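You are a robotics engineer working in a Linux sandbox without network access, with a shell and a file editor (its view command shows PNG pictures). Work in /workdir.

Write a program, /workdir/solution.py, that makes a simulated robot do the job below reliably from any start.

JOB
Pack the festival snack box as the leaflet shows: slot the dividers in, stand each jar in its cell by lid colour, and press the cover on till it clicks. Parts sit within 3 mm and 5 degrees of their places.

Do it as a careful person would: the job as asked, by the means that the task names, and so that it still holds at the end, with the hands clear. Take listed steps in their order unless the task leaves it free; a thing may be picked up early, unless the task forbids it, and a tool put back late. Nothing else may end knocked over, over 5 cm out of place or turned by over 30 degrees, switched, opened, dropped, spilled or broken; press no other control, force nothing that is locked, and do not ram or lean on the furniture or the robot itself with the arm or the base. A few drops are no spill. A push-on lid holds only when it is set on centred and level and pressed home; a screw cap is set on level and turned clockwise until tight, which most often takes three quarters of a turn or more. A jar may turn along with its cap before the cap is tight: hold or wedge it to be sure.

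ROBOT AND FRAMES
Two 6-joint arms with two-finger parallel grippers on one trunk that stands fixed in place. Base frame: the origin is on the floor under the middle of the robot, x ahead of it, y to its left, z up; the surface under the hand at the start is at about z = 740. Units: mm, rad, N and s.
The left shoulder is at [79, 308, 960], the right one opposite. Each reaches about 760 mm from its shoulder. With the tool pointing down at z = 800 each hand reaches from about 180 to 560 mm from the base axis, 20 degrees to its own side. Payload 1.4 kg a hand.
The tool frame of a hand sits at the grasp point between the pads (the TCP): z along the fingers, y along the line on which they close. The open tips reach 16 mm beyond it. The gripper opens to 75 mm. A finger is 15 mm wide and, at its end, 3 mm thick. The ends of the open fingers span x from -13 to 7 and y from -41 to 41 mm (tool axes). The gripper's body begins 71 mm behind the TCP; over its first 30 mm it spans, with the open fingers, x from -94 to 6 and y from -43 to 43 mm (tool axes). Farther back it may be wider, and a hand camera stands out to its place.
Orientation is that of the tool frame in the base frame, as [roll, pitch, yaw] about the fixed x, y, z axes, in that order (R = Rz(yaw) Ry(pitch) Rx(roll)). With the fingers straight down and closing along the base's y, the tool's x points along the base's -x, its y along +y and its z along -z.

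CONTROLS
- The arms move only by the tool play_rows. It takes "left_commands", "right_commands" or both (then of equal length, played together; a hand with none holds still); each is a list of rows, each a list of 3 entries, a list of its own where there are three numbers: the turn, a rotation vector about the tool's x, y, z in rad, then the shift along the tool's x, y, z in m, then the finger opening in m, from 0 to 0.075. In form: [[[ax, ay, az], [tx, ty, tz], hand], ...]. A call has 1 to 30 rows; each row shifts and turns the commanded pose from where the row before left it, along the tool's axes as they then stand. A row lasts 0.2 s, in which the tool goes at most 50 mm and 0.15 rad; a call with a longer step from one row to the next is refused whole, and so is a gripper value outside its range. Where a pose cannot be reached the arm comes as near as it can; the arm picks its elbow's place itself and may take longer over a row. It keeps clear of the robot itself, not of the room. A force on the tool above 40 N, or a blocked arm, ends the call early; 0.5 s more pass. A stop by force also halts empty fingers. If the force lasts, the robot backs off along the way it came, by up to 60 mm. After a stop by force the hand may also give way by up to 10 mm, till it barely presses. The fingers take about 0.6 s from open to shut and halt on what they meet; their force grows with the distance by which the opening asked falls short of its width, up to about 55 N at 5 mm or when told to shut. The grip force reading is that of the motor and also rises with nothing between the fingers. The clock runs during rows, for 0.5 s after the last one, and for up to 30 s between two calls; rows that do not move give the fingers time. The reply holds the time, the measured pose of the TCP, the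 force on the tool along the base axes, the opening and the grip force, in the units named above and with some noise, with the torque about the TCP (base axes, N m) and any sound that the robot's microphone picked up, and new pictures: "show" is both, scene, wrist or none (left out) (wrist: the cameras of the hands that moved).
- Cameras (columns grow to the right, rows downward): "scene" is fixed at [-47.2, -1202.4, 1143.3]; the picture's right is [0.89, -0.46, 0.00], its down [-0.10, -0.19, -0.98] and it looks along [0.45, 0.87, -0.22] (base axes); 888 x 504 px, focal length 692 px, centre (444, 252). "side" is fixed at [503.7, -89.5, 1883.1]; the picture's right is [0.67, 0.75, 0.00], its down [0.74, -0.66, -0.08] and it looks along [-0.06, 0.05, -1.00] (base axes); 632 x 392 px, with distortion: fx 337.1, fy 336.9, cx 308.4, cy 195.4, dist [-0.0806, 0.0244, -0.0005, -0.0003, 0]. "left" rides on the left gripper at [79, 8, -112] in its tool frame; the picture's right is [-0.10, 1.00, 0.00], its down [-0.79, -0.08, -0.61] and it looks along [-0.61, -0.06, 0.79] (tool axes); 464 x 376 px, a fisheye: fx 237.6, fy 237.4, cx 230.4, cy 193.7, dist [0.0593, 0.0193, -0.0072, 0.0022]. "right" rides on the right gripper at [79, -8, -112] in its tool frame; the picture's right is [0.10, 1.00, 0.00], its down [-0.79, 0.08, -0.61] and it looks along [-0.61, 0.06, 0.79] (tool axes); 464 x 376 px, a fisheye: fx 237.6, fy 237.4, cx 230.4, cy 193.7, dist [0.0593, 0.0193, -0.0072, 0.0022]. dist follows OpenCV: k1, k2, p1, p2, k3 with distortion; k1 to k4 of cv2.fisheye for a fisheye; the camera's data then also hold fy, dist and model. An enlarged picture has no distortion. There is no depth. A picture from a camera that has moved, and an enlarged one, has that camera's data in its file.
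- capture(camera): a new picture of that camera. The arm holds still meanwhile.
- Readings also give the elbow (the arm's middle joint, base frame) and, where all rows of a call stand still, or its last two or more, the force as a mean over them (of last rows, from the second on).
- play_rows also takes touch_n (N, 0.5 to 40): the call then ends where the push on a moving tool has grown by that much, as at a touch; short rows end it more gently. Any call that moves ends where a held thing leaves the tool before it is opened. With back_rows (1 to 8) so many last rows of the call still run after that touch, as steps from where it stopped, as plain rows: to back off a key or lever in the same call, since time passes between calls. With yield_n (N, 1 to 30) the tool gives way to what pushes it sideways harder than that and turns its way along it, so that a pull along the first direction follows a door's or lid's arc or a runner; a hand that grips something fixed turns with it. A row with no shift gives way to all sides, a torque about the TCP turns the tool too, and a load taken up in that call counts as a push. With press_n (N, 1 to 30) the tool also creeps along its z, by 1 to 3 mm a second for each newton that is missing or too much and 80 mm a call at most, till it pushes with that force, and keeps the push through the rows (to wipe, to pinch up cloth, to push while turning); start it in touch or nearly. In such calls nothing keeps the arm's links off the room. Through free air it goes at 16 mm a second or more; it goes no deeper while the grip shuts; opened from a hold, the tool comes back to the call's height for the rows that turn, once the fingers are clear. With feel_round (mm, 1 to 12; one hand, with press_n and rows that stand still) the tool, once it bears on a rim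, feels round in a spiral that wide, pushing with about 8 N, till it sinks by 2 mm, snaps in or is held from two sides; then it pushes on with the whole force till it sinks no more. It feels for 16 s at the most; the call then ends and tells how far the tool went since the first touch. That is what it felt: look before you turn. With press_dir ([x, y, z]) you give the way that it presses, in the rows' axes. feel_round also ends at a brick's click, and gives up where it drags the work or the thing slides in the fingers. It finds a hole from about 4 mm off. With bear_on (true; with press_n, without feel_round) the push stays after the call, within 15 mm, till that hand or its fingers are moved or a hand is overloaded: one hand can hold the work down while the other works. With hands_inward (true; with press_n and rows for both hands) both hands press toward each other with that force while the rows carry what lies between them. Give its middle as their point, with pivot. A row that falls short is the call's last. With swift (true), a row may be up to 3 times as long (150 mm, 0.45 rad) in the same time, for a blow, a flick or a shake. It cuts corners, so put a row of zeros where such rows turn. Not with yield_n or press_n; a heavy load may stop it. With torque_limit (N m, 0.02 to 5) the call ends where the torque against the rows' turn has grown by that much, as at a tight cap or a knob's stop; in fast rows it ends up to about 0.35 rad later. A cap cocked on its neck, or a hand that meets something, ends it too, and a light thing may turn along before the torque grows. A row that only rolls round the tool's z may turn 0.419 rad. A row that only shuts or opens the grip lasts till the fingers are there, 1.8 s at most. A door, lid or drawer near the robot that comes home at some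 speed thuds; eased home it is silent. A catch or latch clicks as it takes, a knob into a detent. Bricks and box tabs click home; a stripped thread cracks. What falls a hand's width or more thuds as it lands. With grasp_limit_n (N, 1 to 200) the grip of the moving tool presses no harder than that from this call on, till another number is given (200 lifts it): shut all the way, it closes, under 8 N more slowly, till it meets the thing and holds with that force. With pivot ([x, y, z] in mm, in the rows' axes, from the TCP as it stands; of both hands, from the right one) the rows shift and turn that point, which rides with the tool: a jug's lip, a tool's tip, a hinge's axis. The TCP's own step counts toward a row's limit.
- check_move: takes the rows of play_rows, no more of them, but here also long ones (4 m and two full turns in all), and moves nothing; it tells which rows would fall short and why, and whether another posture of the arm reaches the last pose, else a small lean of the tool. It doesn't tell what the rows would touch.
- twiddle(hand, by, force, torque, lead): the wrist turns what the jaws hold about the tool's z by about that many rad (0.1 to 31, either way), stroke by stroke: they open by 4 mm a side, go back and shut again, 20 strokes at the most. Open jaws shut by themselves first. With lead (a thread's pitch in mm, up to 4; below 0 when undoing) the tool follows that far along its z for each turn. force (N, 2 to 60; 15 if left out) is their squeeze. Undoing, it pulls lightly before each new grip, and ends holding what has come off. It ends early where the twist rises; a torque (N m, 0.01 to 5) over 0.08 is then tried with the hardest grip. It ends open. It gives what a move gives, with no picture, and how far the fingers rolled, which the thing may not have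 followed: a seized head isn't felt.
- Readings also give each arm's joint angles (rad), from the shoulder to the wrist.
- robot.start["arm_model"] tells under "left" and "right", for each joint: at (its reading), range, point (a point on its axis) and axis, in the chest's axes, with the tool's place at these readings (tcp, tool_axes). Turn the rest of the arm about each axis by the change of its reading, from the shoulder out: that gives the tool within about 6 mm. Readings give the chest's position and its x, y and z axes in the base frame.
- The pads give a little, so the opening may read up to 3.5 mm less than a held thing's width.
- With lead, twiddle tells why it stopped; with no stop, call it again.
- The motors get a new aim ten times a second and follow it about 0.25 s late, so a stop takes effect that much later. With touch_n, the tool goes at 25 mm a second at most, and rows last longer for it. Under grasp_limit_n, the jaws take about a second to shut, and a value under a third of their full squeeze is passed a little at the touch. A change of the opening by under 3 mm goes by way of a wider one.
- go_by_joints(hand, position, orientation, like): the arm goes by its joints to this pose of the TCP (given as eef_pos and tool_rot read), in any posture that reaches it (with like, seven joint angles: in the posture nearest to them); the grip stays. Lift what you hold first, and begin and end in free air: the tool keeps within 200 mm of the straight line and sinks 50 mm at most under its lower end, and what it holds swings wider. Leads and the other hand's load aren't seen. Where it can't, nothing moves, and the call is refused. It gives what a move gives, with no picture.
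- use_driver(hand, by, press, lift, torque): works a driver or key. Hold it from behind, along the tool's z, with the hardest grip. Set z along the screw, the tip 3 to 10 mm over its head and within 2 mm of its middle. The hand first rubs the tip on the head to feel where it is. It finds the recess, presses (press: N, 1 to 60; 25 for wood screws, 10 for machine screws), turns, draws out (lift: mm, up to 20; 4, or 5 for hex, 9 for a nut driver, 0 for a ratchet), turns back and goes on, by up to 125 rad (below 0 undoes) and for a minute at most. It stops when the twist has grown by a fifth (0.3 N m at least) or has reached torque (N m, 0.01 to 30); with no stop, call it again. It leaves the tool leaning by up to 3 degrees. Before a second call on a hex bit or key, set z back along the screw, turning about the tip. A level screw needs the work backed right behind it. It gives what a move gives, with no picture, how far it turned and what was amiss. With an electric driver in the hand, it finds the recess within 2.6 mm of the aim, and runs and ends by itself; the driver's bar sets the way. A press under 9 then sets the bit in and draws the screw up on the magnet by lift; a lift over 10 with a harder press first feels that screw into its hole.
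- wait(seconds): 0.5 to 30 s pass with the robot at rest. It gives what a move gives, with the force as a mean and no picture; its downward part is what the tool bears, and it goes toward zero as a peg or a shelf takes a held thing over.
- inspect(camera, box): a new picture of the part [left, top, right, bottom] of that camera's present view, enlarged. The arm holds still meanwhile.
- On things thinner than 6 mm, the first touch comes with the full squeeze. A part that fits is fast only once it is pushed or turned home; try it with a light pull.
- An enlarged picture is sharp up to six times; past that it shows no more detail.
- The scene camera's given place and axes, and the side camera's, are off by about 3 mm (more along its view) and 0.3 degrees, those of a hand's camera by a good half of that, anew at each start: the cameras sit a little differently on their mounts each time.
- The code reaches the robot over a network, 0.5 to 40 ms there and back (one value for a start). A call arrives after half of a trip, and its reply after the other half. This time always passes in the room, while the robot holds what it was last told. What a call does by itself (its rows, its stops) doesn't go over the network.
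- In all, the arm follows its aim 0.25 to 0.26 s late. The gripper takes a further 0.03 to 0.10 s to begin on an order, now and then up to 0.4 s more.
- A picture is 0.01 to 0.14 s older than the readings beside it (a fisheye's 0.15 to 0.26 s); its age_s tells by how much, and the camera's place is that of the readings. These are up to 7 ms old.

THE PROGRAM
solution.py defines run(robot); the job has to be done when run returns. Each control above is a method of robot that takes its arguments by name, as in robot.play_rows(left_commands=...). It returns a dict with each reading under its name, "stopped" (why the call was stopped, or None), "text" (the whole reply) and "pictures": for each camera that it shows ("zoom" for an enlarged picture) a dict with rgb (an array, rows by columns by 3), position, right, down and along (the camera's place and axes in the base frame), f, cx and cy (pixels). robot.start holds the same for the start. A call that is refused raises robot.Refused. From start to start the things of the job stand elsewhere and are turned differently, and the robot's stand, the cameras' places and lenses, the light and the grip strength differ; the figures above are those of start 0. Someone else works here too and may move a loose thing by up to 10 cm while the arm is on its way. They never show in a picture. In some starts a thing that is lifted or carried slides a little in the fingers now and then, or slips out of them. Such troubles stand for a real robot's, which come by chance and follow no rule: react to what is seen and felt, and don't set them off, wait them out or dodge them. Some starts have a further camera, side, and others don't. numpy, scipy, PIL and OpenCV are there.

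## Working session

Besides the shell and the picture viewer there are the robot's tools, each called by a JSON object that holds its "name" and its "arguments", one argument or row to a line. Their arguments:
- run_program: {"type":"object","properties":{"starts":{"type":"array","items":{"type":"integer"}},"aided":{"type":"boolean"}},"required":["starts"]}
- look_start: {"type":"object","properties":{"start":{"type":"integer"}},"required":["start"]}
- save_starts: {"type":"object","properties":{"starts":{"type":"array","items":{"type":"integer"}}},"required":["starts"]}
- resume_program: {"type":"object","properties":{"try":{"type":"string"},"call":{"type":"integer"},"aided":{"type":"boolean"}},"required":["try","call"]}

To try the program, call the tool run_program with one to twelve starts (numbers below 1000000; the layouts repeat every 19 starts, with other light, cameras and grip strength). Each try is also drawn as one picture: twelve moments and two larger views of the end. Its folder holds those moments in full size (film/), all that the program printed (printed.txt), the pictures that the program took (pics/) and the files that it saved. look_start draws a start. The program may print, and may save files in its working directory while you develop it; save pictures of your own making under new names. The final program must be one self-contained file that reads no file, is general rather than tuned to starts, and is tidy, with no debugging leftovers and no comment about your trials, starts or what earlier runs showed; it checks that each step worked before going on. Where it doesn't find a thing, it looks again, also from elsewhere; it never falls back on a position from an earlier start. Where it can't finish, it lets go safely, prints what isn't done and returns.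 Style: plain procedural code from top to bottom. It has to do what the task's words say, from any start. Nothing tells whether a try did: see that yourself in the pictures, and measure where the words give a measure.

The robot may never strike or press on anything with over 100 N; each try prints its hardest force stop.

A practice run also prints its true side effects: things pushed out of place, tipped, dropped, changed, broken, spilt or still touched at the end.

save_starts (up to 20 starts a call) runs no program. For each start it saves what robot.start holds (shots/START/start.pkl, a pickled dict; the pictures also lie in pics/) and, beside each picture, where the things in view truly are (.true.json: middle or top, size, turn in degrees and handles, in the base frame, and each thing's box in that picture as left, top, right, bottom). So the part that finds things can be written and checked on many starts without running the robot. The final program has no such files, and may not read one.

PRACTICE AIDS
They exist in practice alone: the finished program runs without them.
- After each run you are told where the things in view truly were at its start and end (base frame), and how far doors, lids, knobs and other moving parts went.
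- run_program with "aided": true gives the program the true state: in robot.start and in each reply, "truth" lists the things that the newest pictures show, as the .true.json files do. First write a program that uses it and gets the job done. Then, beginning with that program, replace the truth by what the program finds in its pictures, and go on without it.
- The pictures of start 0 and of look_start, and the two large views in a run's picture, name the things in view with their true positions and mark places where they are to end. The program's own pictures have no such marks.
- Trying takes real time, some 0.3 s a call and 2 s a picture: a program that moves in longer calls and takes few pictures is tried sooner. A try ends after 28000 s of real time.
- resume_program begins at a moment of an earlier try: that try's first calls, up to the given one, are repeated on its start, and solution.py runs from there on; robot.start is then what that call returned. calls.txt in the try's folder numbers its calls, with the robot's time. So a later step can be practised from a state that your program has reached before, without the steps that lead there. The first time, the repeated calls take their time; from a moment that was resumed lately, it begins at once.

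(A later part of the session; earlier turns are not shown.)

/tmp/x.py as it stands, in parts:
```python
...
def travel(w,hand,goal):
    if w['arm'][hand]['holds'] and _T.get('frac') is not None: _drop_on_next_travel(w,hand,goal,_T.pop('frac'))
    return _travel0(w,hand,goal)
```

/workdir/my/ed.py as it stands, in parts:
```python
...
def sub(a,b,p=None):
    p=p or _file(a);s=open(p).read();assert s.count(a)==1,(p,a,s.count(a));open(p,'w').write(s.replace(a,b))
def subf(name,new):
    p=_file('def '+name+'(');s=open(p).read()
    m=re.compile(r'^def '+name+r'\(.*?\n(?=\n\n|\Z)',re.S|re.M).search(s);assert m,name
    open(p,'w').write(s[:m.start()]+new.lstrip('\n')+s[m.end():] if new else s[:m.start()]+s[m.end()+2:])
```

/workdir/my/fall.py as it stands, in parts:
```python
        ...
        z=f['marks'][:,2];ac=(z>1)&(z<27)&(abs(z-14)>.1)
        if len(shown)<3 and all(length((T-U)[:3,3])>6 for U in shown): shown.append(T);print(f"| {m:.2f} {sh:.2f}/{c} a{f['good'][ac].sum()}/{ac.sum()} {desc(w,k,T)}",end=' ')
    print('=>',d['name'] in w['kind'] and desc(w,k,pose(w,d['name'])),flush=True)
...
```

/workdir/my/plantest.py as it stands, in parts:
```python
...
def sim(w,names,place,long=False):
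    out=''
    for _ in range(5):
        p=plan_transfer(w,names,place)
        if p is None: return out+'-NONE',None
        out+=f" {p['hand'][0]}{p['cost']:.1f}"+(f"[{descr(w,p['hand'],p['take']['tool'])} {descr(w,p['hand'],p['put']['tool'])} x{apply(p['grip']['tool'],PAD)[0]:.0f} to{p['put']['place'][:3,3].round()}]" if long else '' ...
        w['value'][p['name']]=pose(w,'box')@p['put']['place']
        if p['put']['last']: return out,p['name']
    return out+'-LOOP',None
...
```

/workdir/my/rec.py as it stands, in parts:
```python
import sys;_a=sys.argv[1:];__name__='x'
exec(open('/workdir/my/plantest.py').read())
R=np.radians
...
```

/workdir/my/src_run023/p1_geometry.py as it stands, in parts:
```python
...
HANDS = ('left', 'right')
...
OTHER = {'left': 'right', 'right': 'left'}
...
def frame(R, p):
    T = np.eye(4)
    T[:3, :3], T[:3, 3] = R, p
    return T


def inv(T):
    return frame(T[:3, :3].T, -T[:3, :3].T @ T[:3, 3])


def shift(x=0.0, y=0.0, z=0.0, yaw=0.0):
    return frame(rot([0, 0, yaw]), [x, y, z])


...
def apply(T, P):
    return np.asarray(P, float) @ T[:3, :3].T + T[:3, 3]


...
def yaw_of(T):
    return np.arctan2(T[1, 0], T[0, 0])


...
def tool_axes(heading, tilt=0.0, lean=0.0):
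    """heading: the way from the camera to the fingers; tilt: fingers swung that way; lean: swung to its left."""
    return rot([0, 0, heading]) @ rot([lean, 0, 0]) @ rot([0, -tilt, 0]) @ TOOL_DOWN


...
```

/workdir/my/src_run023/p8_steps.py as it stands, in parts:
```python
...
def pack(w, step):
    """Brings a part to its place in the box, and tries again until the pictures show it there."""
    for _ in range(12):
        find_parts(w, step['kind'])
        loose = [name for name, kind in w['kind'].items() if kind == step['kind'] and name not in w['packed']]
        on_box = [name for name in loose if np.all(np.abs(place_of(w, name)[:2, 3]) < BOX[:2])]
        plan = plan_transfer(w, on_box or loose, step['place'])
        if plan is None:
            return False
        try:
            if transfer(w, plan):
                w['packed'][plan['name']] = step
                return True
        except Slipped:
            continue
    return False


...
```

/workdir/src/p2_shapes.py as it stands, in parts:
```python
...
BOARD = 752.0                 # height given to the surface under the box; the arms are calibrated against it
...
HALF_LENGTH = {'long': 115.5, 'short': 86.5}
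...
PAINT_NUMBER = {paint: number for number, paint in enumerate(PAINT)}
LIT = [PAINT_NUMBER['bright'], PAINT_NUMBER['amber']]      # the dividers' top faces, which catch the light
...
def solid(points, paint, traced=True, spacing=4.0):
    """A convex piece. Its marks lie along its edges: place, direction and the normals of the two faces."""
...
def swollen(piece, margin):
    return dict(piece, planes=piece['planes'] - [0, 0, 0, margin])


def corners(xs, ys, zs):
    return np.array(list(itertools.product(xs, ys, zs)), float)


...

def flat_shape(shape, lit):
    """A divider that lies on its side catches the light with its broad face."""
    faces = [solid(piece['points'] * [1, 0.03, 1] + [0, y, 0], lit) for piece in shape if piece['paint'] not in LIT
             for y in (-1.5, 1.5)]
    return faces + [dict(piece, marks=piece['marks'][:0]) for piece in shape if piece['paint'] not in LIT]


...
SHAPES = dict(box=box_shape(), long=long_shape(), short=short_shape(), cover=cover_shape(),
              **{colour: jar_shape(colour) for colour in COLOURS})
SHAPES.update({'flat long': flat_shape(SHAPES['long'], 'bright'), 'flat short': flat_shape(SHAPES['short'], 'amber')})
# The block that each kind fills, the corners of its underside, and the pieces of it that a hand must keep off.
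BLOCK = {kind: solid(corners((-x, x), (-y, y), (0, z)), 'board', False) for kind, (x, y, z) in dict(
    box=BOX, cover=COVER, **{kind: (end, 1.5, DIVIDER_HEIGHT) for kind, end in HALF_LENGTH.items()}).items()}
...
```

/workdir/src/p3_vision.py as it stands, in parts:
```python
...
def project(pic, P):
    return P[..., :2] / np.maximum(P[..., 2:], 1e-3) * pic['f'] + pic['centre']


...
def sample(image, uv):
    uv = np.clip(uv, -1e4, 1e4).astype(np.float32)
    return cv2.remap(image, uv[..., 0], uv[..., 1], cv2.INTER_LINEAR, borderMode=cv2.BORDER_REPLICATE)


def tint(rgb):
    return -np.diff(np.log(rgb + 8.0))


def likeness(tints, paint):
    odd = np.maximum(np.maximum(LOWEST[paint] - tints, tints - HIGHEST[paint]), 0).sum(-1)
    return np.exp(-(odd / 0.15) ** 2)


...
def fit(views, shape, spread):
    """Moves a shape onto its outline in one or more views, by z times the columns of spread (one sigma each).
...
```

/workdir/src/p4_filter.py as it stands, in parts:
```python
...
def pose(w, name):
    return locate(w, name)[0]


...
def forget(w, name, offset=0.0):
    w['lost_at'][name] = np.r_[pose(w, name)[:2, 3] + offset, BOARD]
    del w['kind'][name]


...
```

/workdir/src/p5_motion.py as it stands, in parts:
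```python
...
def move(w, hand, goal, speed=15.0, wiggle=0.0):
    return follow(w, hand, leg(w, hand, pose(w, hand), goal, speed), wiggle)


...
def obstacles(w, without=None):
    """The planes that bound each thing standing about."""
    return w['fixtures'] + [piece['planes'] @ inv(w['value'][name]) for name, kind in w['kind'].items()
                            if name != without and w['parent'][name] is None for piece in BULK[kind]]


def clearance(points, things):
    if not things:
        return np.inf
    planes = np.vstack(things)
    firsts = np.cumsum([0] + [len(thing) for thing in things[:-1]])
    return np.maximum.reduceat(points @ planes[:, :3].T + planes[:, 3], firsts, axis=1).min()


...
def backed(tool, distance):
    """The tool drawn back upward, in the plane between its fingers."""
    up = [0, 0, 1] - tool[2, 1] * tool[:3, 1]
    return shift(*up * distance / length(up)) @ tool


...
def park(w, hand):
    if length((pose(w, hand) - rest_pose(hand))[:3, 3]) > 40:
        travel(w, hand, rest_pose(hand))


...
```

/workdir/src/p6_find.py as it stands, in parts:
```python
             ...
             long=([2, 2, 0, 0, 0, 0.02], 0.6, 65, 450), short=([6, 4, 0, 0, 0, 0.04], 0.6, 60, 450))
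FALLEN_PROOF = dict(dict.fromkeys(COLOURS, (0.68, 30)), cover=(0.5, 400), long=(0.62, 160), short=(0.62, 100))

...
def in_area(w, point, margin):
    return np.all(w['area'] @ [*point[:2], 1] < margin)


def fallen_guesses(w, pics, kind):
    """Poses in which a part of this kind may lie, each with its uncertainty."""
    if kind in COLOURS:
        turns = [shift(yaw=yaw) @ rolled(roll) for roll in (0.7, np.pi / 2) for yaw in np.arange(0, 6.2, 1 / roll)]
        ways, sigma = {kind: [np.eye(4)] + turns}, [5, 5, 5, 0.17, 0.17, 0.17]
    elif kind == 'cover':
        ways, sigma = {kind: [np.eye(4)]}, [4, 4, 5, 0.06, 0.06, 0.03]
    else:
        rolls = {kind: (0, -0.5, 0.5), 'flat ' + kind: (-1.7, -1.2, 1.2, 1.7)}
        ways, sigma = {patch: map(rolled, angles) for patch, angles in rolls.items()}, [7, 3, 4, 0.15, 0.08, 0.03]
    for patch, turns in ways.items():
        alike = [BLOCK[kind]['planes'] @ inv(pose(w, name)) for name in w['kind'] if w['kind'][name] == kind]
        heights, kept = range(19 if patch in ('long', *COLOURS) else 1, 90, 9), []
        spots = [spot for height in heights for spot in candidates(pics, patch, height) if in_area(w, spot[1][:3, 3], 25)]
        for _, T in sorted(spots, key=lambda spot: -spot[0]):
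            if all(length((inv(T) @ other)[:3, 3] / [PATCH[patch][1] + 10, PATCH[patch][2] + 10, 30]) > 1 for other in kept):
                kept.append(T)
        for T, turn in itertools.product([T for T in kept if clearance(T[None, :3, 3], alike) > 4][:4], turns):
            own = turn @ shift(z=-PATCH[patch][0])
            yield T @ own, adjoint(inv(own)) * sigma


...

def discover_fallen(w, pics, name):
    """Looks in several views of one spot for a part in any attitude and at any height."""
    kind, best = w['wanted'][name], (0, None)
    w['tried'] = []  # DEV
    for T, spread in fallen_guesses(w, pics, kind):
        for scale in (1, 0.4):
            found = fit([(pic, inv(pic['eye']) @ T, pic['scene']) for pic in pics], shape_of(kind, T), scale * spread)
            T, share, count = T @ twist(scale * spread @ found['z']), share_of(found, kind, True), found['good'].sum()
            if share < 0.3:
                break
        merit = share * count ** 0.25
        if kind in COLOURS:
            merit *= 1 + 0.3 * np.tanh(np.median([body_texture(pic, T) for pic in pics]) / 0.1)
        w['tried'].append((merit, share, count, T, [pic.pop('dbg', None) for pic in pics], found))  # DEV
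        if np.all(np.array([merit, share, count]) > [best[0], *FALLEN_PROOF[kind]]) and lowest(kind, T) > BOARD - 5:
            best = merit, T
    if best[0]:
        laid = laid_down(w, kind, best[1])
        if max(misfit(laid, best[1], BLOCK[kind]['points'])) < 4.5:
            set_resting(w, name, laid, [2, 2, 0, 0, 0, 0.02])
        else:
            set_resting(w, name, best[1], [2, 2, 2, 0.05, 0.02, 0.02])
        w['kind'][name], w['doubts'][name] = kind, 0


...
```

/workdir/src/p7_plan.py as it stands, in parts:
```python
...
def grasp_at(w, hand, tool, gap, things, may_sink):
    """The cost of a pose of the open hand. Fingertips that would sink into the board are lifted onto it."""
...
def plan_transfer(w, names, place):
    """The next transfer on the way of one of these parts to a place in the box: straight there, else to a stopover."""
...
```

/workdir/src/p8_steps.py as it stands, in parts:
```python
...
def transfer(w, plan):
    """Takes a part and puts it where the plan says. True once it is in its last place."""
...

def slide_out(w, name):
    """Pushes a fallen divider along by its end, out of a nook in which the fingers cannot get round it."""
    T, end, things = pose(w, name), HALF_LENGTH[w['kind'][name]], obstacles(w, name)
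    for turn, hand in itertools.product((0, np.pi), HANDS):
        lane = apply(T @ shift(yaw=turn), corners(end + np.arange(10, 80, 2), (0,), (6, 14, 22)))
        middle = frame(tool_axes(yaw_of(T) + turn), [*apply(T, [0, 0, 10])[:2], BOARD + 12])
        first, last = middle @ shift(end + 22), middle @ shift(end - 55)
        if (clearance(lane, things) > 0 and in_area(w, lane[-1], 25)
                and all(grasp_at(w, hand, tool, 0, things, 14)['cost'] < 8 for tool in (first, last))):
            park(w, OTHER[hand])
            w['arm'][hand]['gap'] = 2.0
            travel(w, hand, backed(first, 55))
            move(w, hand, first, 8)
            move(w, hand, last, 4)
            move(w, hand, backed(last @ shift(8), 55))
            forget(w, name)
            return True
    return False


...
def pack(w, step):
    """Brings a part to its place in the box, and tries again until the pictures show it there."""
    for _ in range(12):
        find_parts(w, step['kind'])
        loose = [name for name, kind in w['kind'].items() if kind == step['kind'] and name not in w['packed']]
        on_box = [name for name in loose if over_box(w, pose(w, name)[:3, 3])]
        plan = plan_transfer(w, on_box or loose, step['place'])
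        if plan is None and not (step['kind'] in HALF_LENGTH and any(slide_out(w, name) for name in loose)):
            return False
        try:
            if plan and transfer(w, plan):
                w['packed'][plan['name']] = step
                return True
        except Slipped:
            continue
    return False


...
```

View /workdir/my/a.png

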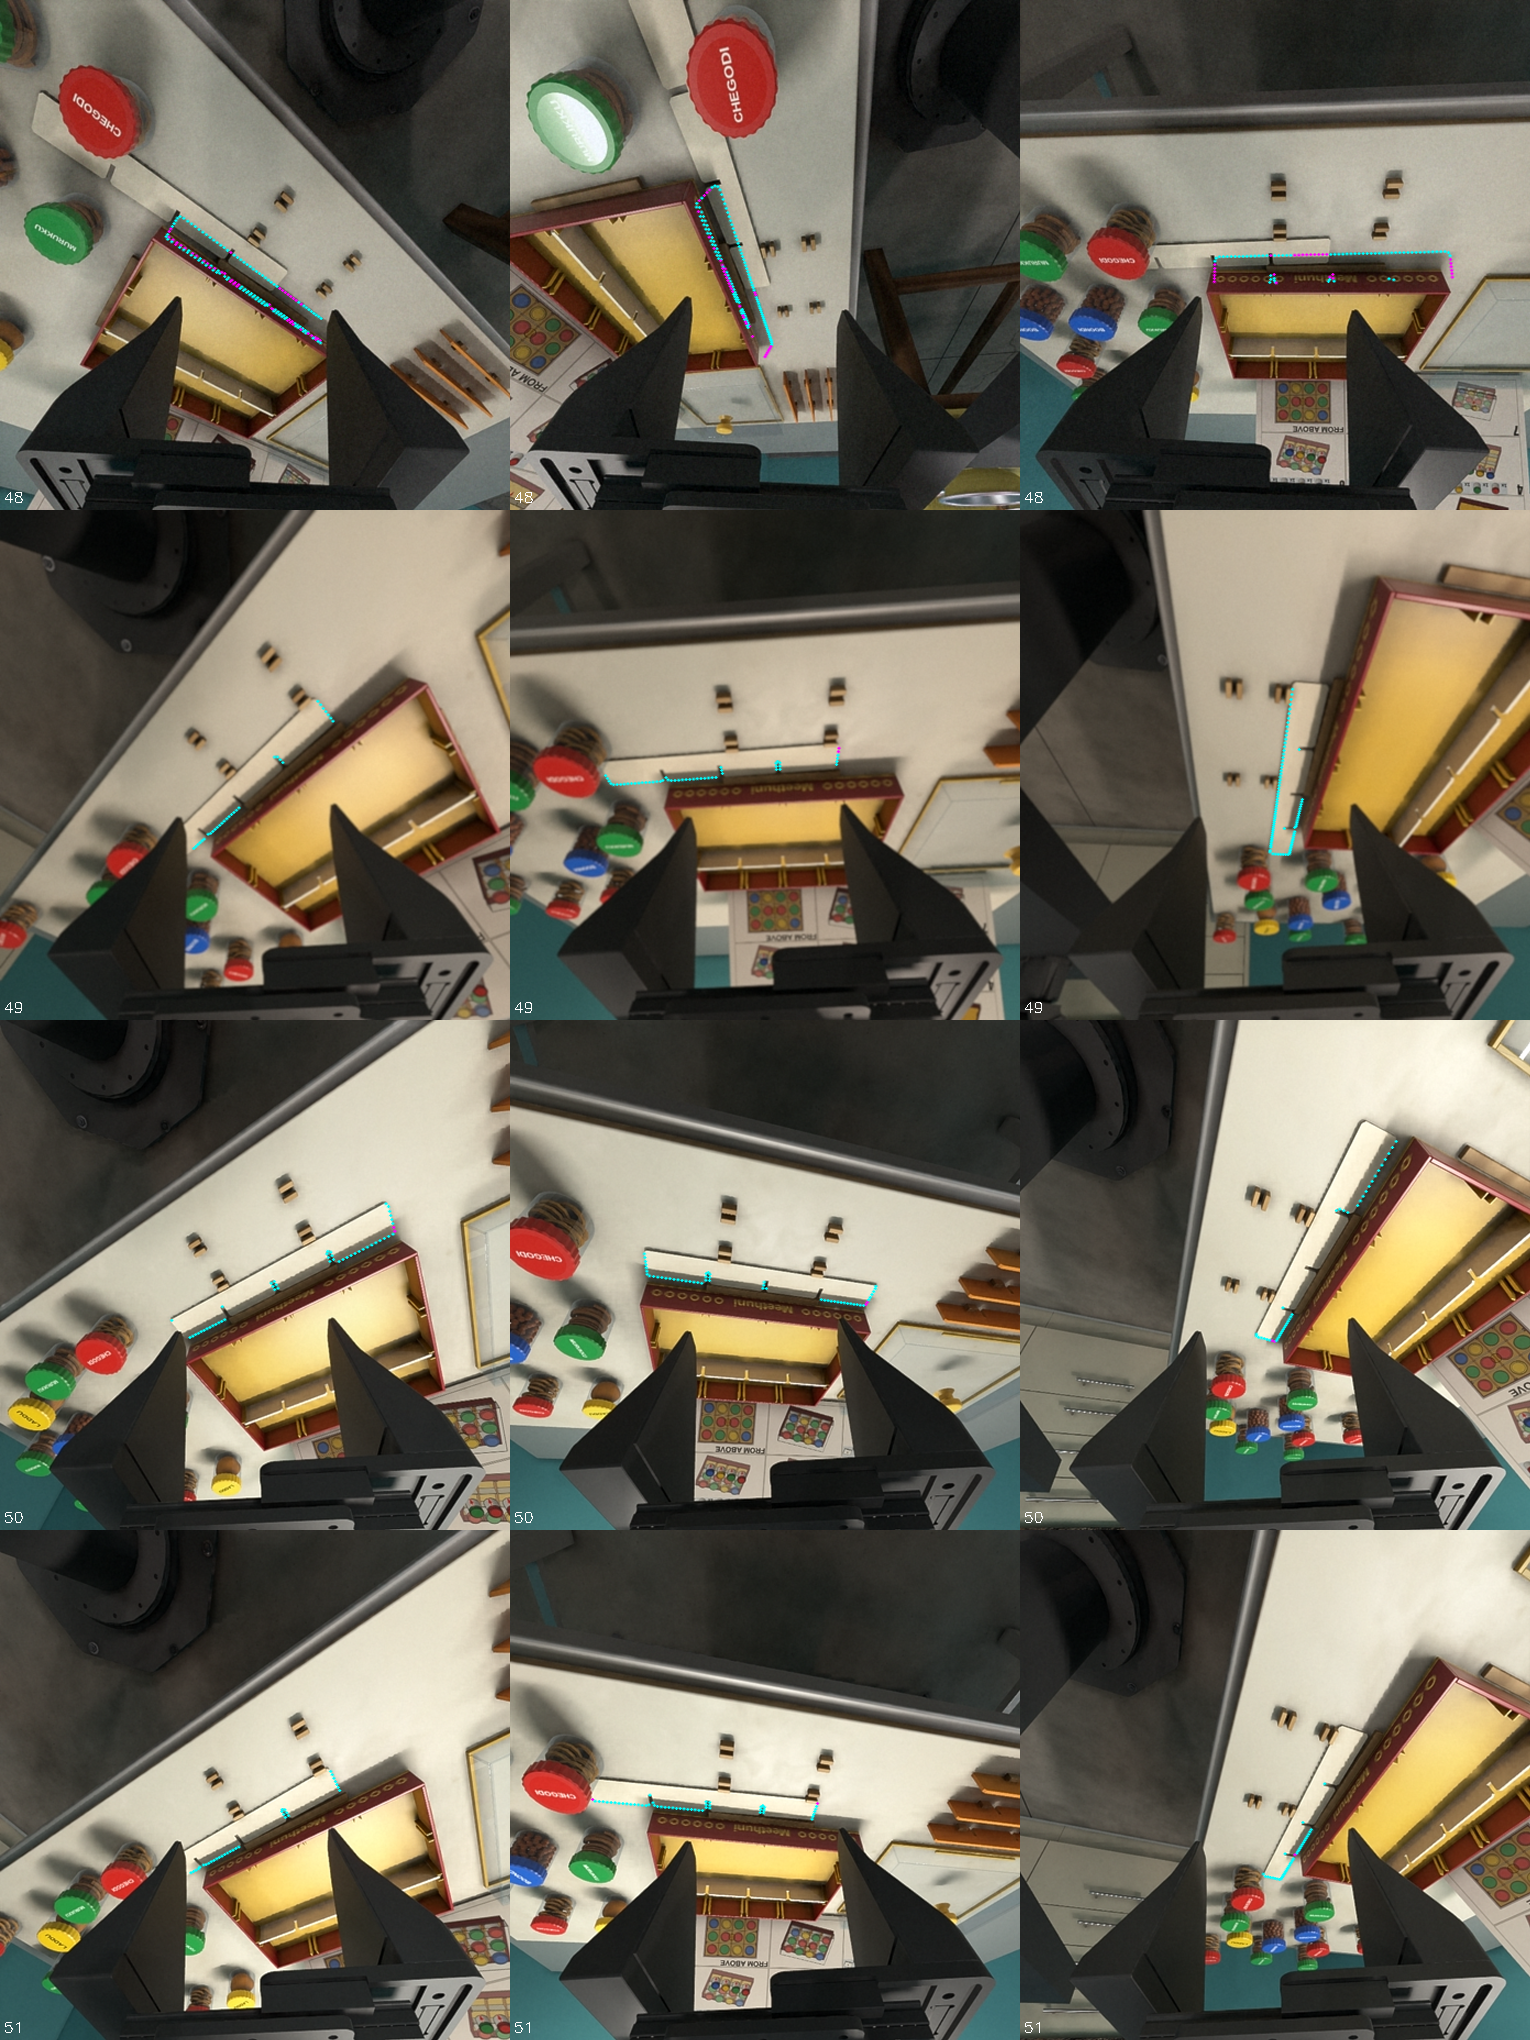

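```bash
cd /workdir; cat > /tmp/e.py <<'EOF'
exec(open('/workdir/my/ed.py').read())
subf('flat_shape','''
def flat_shape(shape, lit, rim):
    """A divider that lies on its side catches the light with its broad face."""
    plates = [piece['points'] for piece in shape if piece['paint'] not in LIT]
    return ([solid(points * [1, 0.03, 1] + [0, y, 0], lit) for points in plates for y in (-1.5, 1.5)]
            + [solid(points, rim, False) for points in plates])
''')
sub("""SHAPES.update({'flat long': flat_shape(SHAPES['long'], 'bright'), 'flat short': flat_shape(SHAPES['short'], 'amber')})""","""SHAPES['flat long'] = flat_shape(SHAPES['long'], 'bright', 'board')
SHAPES['flat short'] = flat_shape(SHAPES['short'], 'amber', 'orange')""")
sub('''def discover_fallen(w, pics, name):
    """Looks in several views of one spot for a part in any attitude and at any height."""
    kind, best = w['wanted'][name], (0, None)
''','''def face_colour(pic, kind, T):
    """The share of a divider's face at T that has the divider's colour."""
    face = corners(np.linspace(-0.9, 0.9, 20) * HALF_LENGTH[kind], (0,), (7, 17, 23))
    rgb = sample(pic['rgb'], project(pic, apply(inv(pic['eye']) @ T, face))[None])
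    return likeness(tint(rgb), SHAPES[kind][1]['paint']).mean()


def discover_fallen(w, pics, name):
    """Looks in several views of one spot for a part in any attitude and at any height. Its known fellows are masked."""
    kind, best = w['wanted'][name], (0, None)
    fellows = [pose(w, other) for other in w['kind'] if w['kind'][other] == kind]
    mask = [dict(swollen(BLOCK[kind], 2), paint=PAINT_NUMBER['hand'])]
    scenes = [(pic, pic['scene'] + [(inv(pic['eye']) @ T, mask) for T in fellows]) for pic in pics]
''')
sub("found = fit([(pic, inv(pic['eye']) @ T, pic['scene']) for pic in pics]","found = fit([(pic, inv(pic['eye']) @ T, scene) for pic, scene in scenes]")
sub("in fallen_guesses(w, pics, kind):","in fallen_guesses(w, pics, kind, fellows):")
sub("def fallen_guesses(w, pics, kind):","def fallen_guesses(w, pics, kind, fellows):")
sub("""    for patch, turns in ways.items():
        alike = [BLOCK[kind]['planes'] @ inv(pose(w, name)) for name in w['kind'] if w['kind'][name] == kind]
""","""    taken = [BLOCK[kind]['planes'] @ inv(T) for T in fellows]
    for patch, turns in ways.items():
""")
sub("clearance(T[None, :3, 3], alike)","clearance(T[None, :3, 3], taken)")
sub("""        merit = share * count ** 0.25
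""","""        if kind in HALF_LENGTH:
            share = min(share, max(face_colour(pic, kind, T) for pic in pics) ** 2 / 0.8)
        merit = share * count ** 0.2
""")
sub("long=(0.62, 160), short=(0.62, 100))","long=(0.64, 120), short=(0.62, 100))")
subf('slide_out','''
def slide(w, plan):
    """Pushes a fallen divider along by its end, with the shut fingers on the board."""
    hand, first, last = plan['hand'], plan['first'], plan['last']
    park(w, OTHER[hand])
    w['arm'][hand]['gap'] = 2.0
    travel(w, hand, backed(first, 55))
    move(w, hand, first, 8)
    move(w, hand, last, 5)
    move(w, hand, backed(last @ shift(8), 55))
    forget(w, plan['name'], plan['way'])
''')
sub("""        if plan is None and not (step['kind'] in HALF_LENGTH and any(slide_out(w, name) for name in loose)):
            return False
        try:
            if plan and transfer(w, plan):""","""        if plan is None:
            plan = plan_slide(w, loose, step['place']) if step['kind'] in HALF_LENGTH else None
            if plan is None:
                return False
            slide(w, plan)
            continue
        try:
            if transfer(w, plan):""")
open('/workdir/src/p7_plan.py','a').write('''def plan_slide(w, names, place):
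    """A push that brings a fallen divider out of a nook in which the fingers cannot get round it."""
    for distance, name, turn in itertools.product((45, 65, 100, 140), names, (0, np.pi)):
        T, end, things = pose(w, name) @ shift(yaw=turn), HALF_LENGTH[w['kind'][name]], obstacles(w, name)
        lane = apply(T, corners(end + np.arange(4, distance + 8, 2), (0,), (5, 14, 23)))
        middle = frame(tool_axes(yaw_of(T)), [*apply(T, [0, 0, 12])[:2], BOARD + 12])
        first, last = middle @ shift(end + 20), middle @ shift(end + 3 - distance)
        hands = [hand for hand in HANDS if all(grasp_at(w, hand, tool, 0, things, 14)['cost'] < 9 for tool in (first, last))]
        if hands and clearance(lane, things) > 0 and in_area(w, lane[-1], 25):
            if plan_transfer(dict(w, value={**w['value'], name: T @ shift(distance - 5)}), [name], place):
                return dict(name=name, hand=hands[0], first=first, last=last, way=distance * T[:2, 0])
    return None


''')
sub("""        if p is None: return out+'-NONE',None
""","""        if p is None and w['kind'][names[0]] in HALF_LENGTH and (p:=plan_slide(w,names,place)):
            w['value'][p['name']]=shift(*p['way'])@w['value'][p['name']];out+=f" slide {p['hand'][0]}{p['way'].round()}";continue
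        if p is None: return out+'-NONE',None
""",'/workdir/my/plantest.py')
sub("{sh:.2f}/{c} ","{sh:.2f}/{c} c{max(face_colour(p,k,T) for p in pics) if k in HALF_LENGTH else 0:.2f} ",'/workdir/my/fall.py')
EOF
python3 /tmp/e.py; (python3 my/fall.py 48 49 50 51 52 46 45 > /tmp/f1 2>&1 & python3 my/rec.py L 0 3 1 7 > /tmp/f2 2>&1; wait; cat /tmp/f1 | sed 's/\. / /g; s/  */ /g';  grep -E "slide|NONE|rror" /tmp/f2)
```

```text
45 start24 long TRUE [21 60 38] y-90 t0 32 s | 2.45 0.74/409 c1.00 a39/71 [21 58 38.] y92 t10 | 1.81 0.60/258 c1.00 a33/50 [23 64 50.] y88 t33 | 1.63 0.55/227 c1.00 a25/65 [31 58 36.] y87 t28 => [21 58 38.] y92 t10
46 start24 long TRUE [-175 0 14] y-90 t0 35 s | 2.45 0.73/417 c1.00 a51/76 [-173 -0 15.] y-88 t6 | 1.55 0.54/195 c0.83 a27/75 [-100 -3 11.] y-88 t32 | 0.71 0.26/148 c1.00 a12/69 [-200 -170 -1.] y-88 t88 => [-173 -0 14.] y-88 t0
48 start19 long TRUE [-112 -60 1] y-90 t90 35 s | 2.07 0.67/284 c1.00 a29/65 [-100 5 11.] y89 t27 | 0.79 0.33/80 c0.98 a12/28 [ 48 -10 22.] y90 t29 | 0.78 0.26/265 c1.00 a55/91 [-113 -54 2.] y-88 t89 => [-100 5 11.] y89 t27
49 start31 long TRUE [-113 -61 1] y-90 t90 37 s | 3.07 0.98/302 c1.00 a75/77 [-113 -61 2.] y-89 t90 | 2.40 0.79/256 c1.00 a46/87 [-113 -61 2.] y-89 t90 | 1.41 0.60/72 c1.00 a6/10 [33 -1 14.] y90 t3 => [-113 -61 1.] y-89 t90
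50 start24 long TRUE [-112 0 1] y-90 t90 34 s | 3.12 0.97/337 c1.00 a81/87 [-113 -1 1.] y-88 t89 | 2.21 0.71/283 c1.00 a51/107 [-113 -1 1.] y-88 t91 | 1.83 0.57/358 c0.87 a26/69 [-100 -3 14.] y-88 t20 => [-113 -1 2.] y-88 t90
51 start24 long TRUE [-112 -61 1] y-90 t90 28 s | 3.05 0.98/296 c1.00 a72/75 [-113 -61 1.] y-86 t90 | 2.54 0.84/256 c1.00 a49/83 [-113 -61 1.] y-86 t90 | 2.07 0.70/224 c0.86 a37/79 [-100 -3 13.] y-87 t28 => [-113 -61 2.] y-86 t90
52 start24 long TRUE [-112 -122 1] y-90 t90 33 s | 1.99 0.69/204 c0.86 a39/85 [-98 5 11.] y-87 t34 | 0.77 0.26/227 c1.00 a43/78 [-113 -63 2.] y-86 t90 | 0.74 0.26/189 c1.00 a18/104 [-200 -63 -2.] y-88 t88 => [-98 5 11.] y-87 t34
0 long (-114, -4, 1.5) -90 90 9 s  slide r[-0 45.] l32.9[h-90/t17/l-0/e4 h-45/t17/l-0/e23 x106 to[-53 195 38.]] r19.5[h-45/t15/l47/e-29 h90/t23/l0/e-40 x-74 to[-29  0  4.]]
0 long (-114, -4, 1.5) 90 90 5 s  slide r[ 0 45.] l32.3[h-90/t17/l0/e4 h25/t17/l0/e26 x-106 to[-46 385 38.]] l20.7[h25/t12/l-47/e25 h-90/t17/l2/e-42 x-74 to[-29  0  4.]]
0 long (-105, 0, 14) 90 50 8 s  slide r[ 0 65.] l16.1[h-90/t22/l-16/e-22 h-90/t23/l0/e-40 x-74 to[-29  0  4.]]
0 long (-105, 0, 14) -90 50 8 s  slide l[ 0 -65.] r21.4[h90/t11/l-16/e16 h90/t11/l-3/e-44 x-74 to[-29  0  4.]]
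0 long (-60, 0, 34.5) 80 90 3 s -NONE
0 long (-40, 0, 5.5) 90 90 3 s -NONE
3 long (-114, -4, 1.5) -90 90 9 s  slide r[-0 45.] l28.2[h-90/t17/l-0/e32 h-25/t17/l-0/e55 x106 to[-64 203 38.]] l15.5[h-25/t4/l47/e15 h-90/t6/l0/e-26 x-20 to[-29  0  4.]]
3 long (-114, -4, 1.5) 90 90 5 s  slide r[ 0 45.] l27.9[h-90/t17/l0/e32 h25/t17/l0/e51 x-106 to[-46 385 38.]] l16.2[h25/t4/l-47/e21 h-90/t6/l0/e-19 x-42 to[-29  0  4.]]
3 long (-105, 0, 14) 90 50 9 s  slide r[ 0 65.] l15.6[h-90/t17/l-7/e23 h-90/t17/l0/e-1 x-74 to[-29  0  4.]]
1 long (-114, -4, 1.5) -90 90 3 s  .-NONE
1 long (-114, -4, 1.5) 90 90 3 s  .-NONE
1 long (-116, 14, 1.5) 90 90 5 s -NONE
1 long (-105, 0, 14) 90 50 3 s  .-NONE
1 long (-105, 0, 14) -90 50 3 s  .-NONE
7 long (-114, -4, 1.5) -90 90 7 s  slide l[ 0 -45.] l32.8[h-90/t17/l-0/e8 h-25/t17/l-0/e-18 x-92 to[-46 195 38.]] l16.5[h-25/t-0/l47/e29 h-90/t-0/l0/e-7 x-42 to[-29  0  4.]]
7 long (-114, -4, 1.5) 90 90 7 s  slide l[ -0 -45.] l33.5[h-90/t34/l0/e19 h65/t34/l0/e-26 x106 to[-53 378 38.]] l15.5[h65/t0/l-47/e-6 h-90/t-0/l0/e-9 x-20 to[-29  0  4.]]
7 long (-116, 14, 1.5) 90 90 4 s  slide l[ -0 -45.] l35.9[h-90/t34/l0/e23 h65/t34/l0/e-20 x92 to[-53 378 38.]] l15.5[h65/t0/l-47/e-6 h-90/t-0/l0/e-9 x-20 to[-29  0  4.]]
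7 long (-105, 0, 14) 90 50 6 s  slide l[ -0 -65.] r30.4[h90/t28/l7/e-17 h90/t28/l-9/e-49 x-74 to[-29  0  4.]]
7 long (-105, 0, 14) -90 50 5 s  slide l[ 0 -65.] r29.2[h90/t27/l-16/e6 h90/t28/l-9/e-49 x-74 to[-29  0  4.]]
```

```bash
cd /workdir && ls src my runs | head -150 && wc -l src/* && cat build.sh
```

```text
my:
a.png
b.png
ba.py
c.png
c1.py
cal.pkl
cov.py
dbg.py
dev.py
disc.py
e1.py
e2.py
e3.py
e4.py
e5.py
e6.py
e7.py
e8.py
ed.py
fake.py
fall.py
kin.py
l1.py
l2.py
leads.pkl
m1.py
m1.txt
m10.py
m11.py
m12.py
m13.py
m14.py
m15.py
m16.py
m2.py
m3.py
m4.py
m5.py
m6.py
m7.py
m8.py
m9.py
mont.py
mv0.py
mv1.py
names.py
obs.pkl
pl.py
plantest.py
rec.py
scenes0.png
scenes12.png
scenes18.png
scenes6.png
show.py
src_before_recovery
src_run023
t.py
track.py
tri.py
tshort.py
vis.py
x1.py
x10.py
x5.py
x6.py
x7.py
x8.py
x9.py

runs:
002_start8
003_start8
004_start12
004_start8
005_start12
006_start18
007_start12
008_start12
009_start0
009_start1
009_start16
009_start2
009_start5
009_start6
010_start16
011_start12
011_start3
012_start0
012_start1
012_start2
012_start3
012_start5
012_start6
013_start12
013_start3
014_start0
014_start2
015_start0
016_start12
016_start8
017_start12
017_start6
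018_start6
019_start6
020_start6
021_start6
022_start6
023_start0
023_start7
024_start1
024_start12
024_start18
024_start3
025_start19
025_start22
025_start24
025_start31
026_start19
026_start22
026_start24
026_start31

src:
p1_geometry.py
p2_shapes.py
p3_vision.py
p4_filter.py
p5_motion.py
p6_find.py
p7_plan.py
p8_steps.py
  150 src/p1_geometry.py
  156 src/p2_shapes.py
  147 src/p3_vision.py
  187 src/p4_filter.py
  252 src/p5_motion.py
  282 src/p6_find.py
  143 src/p7_plan.py
  319 src/p8_steps.py
 1636 total
#!/bin/sh
# dev build by default; "final" strips the tracing
cd /workdir
if [ "$1" = final ]; then cat src/p*.py | grep -v '# DEV$' > solution.py; else cat src/p*.py my/dev.py $1 > solution.py; fi
python3 -c "compile(open('solution.py').read(),'s','exec')"
```

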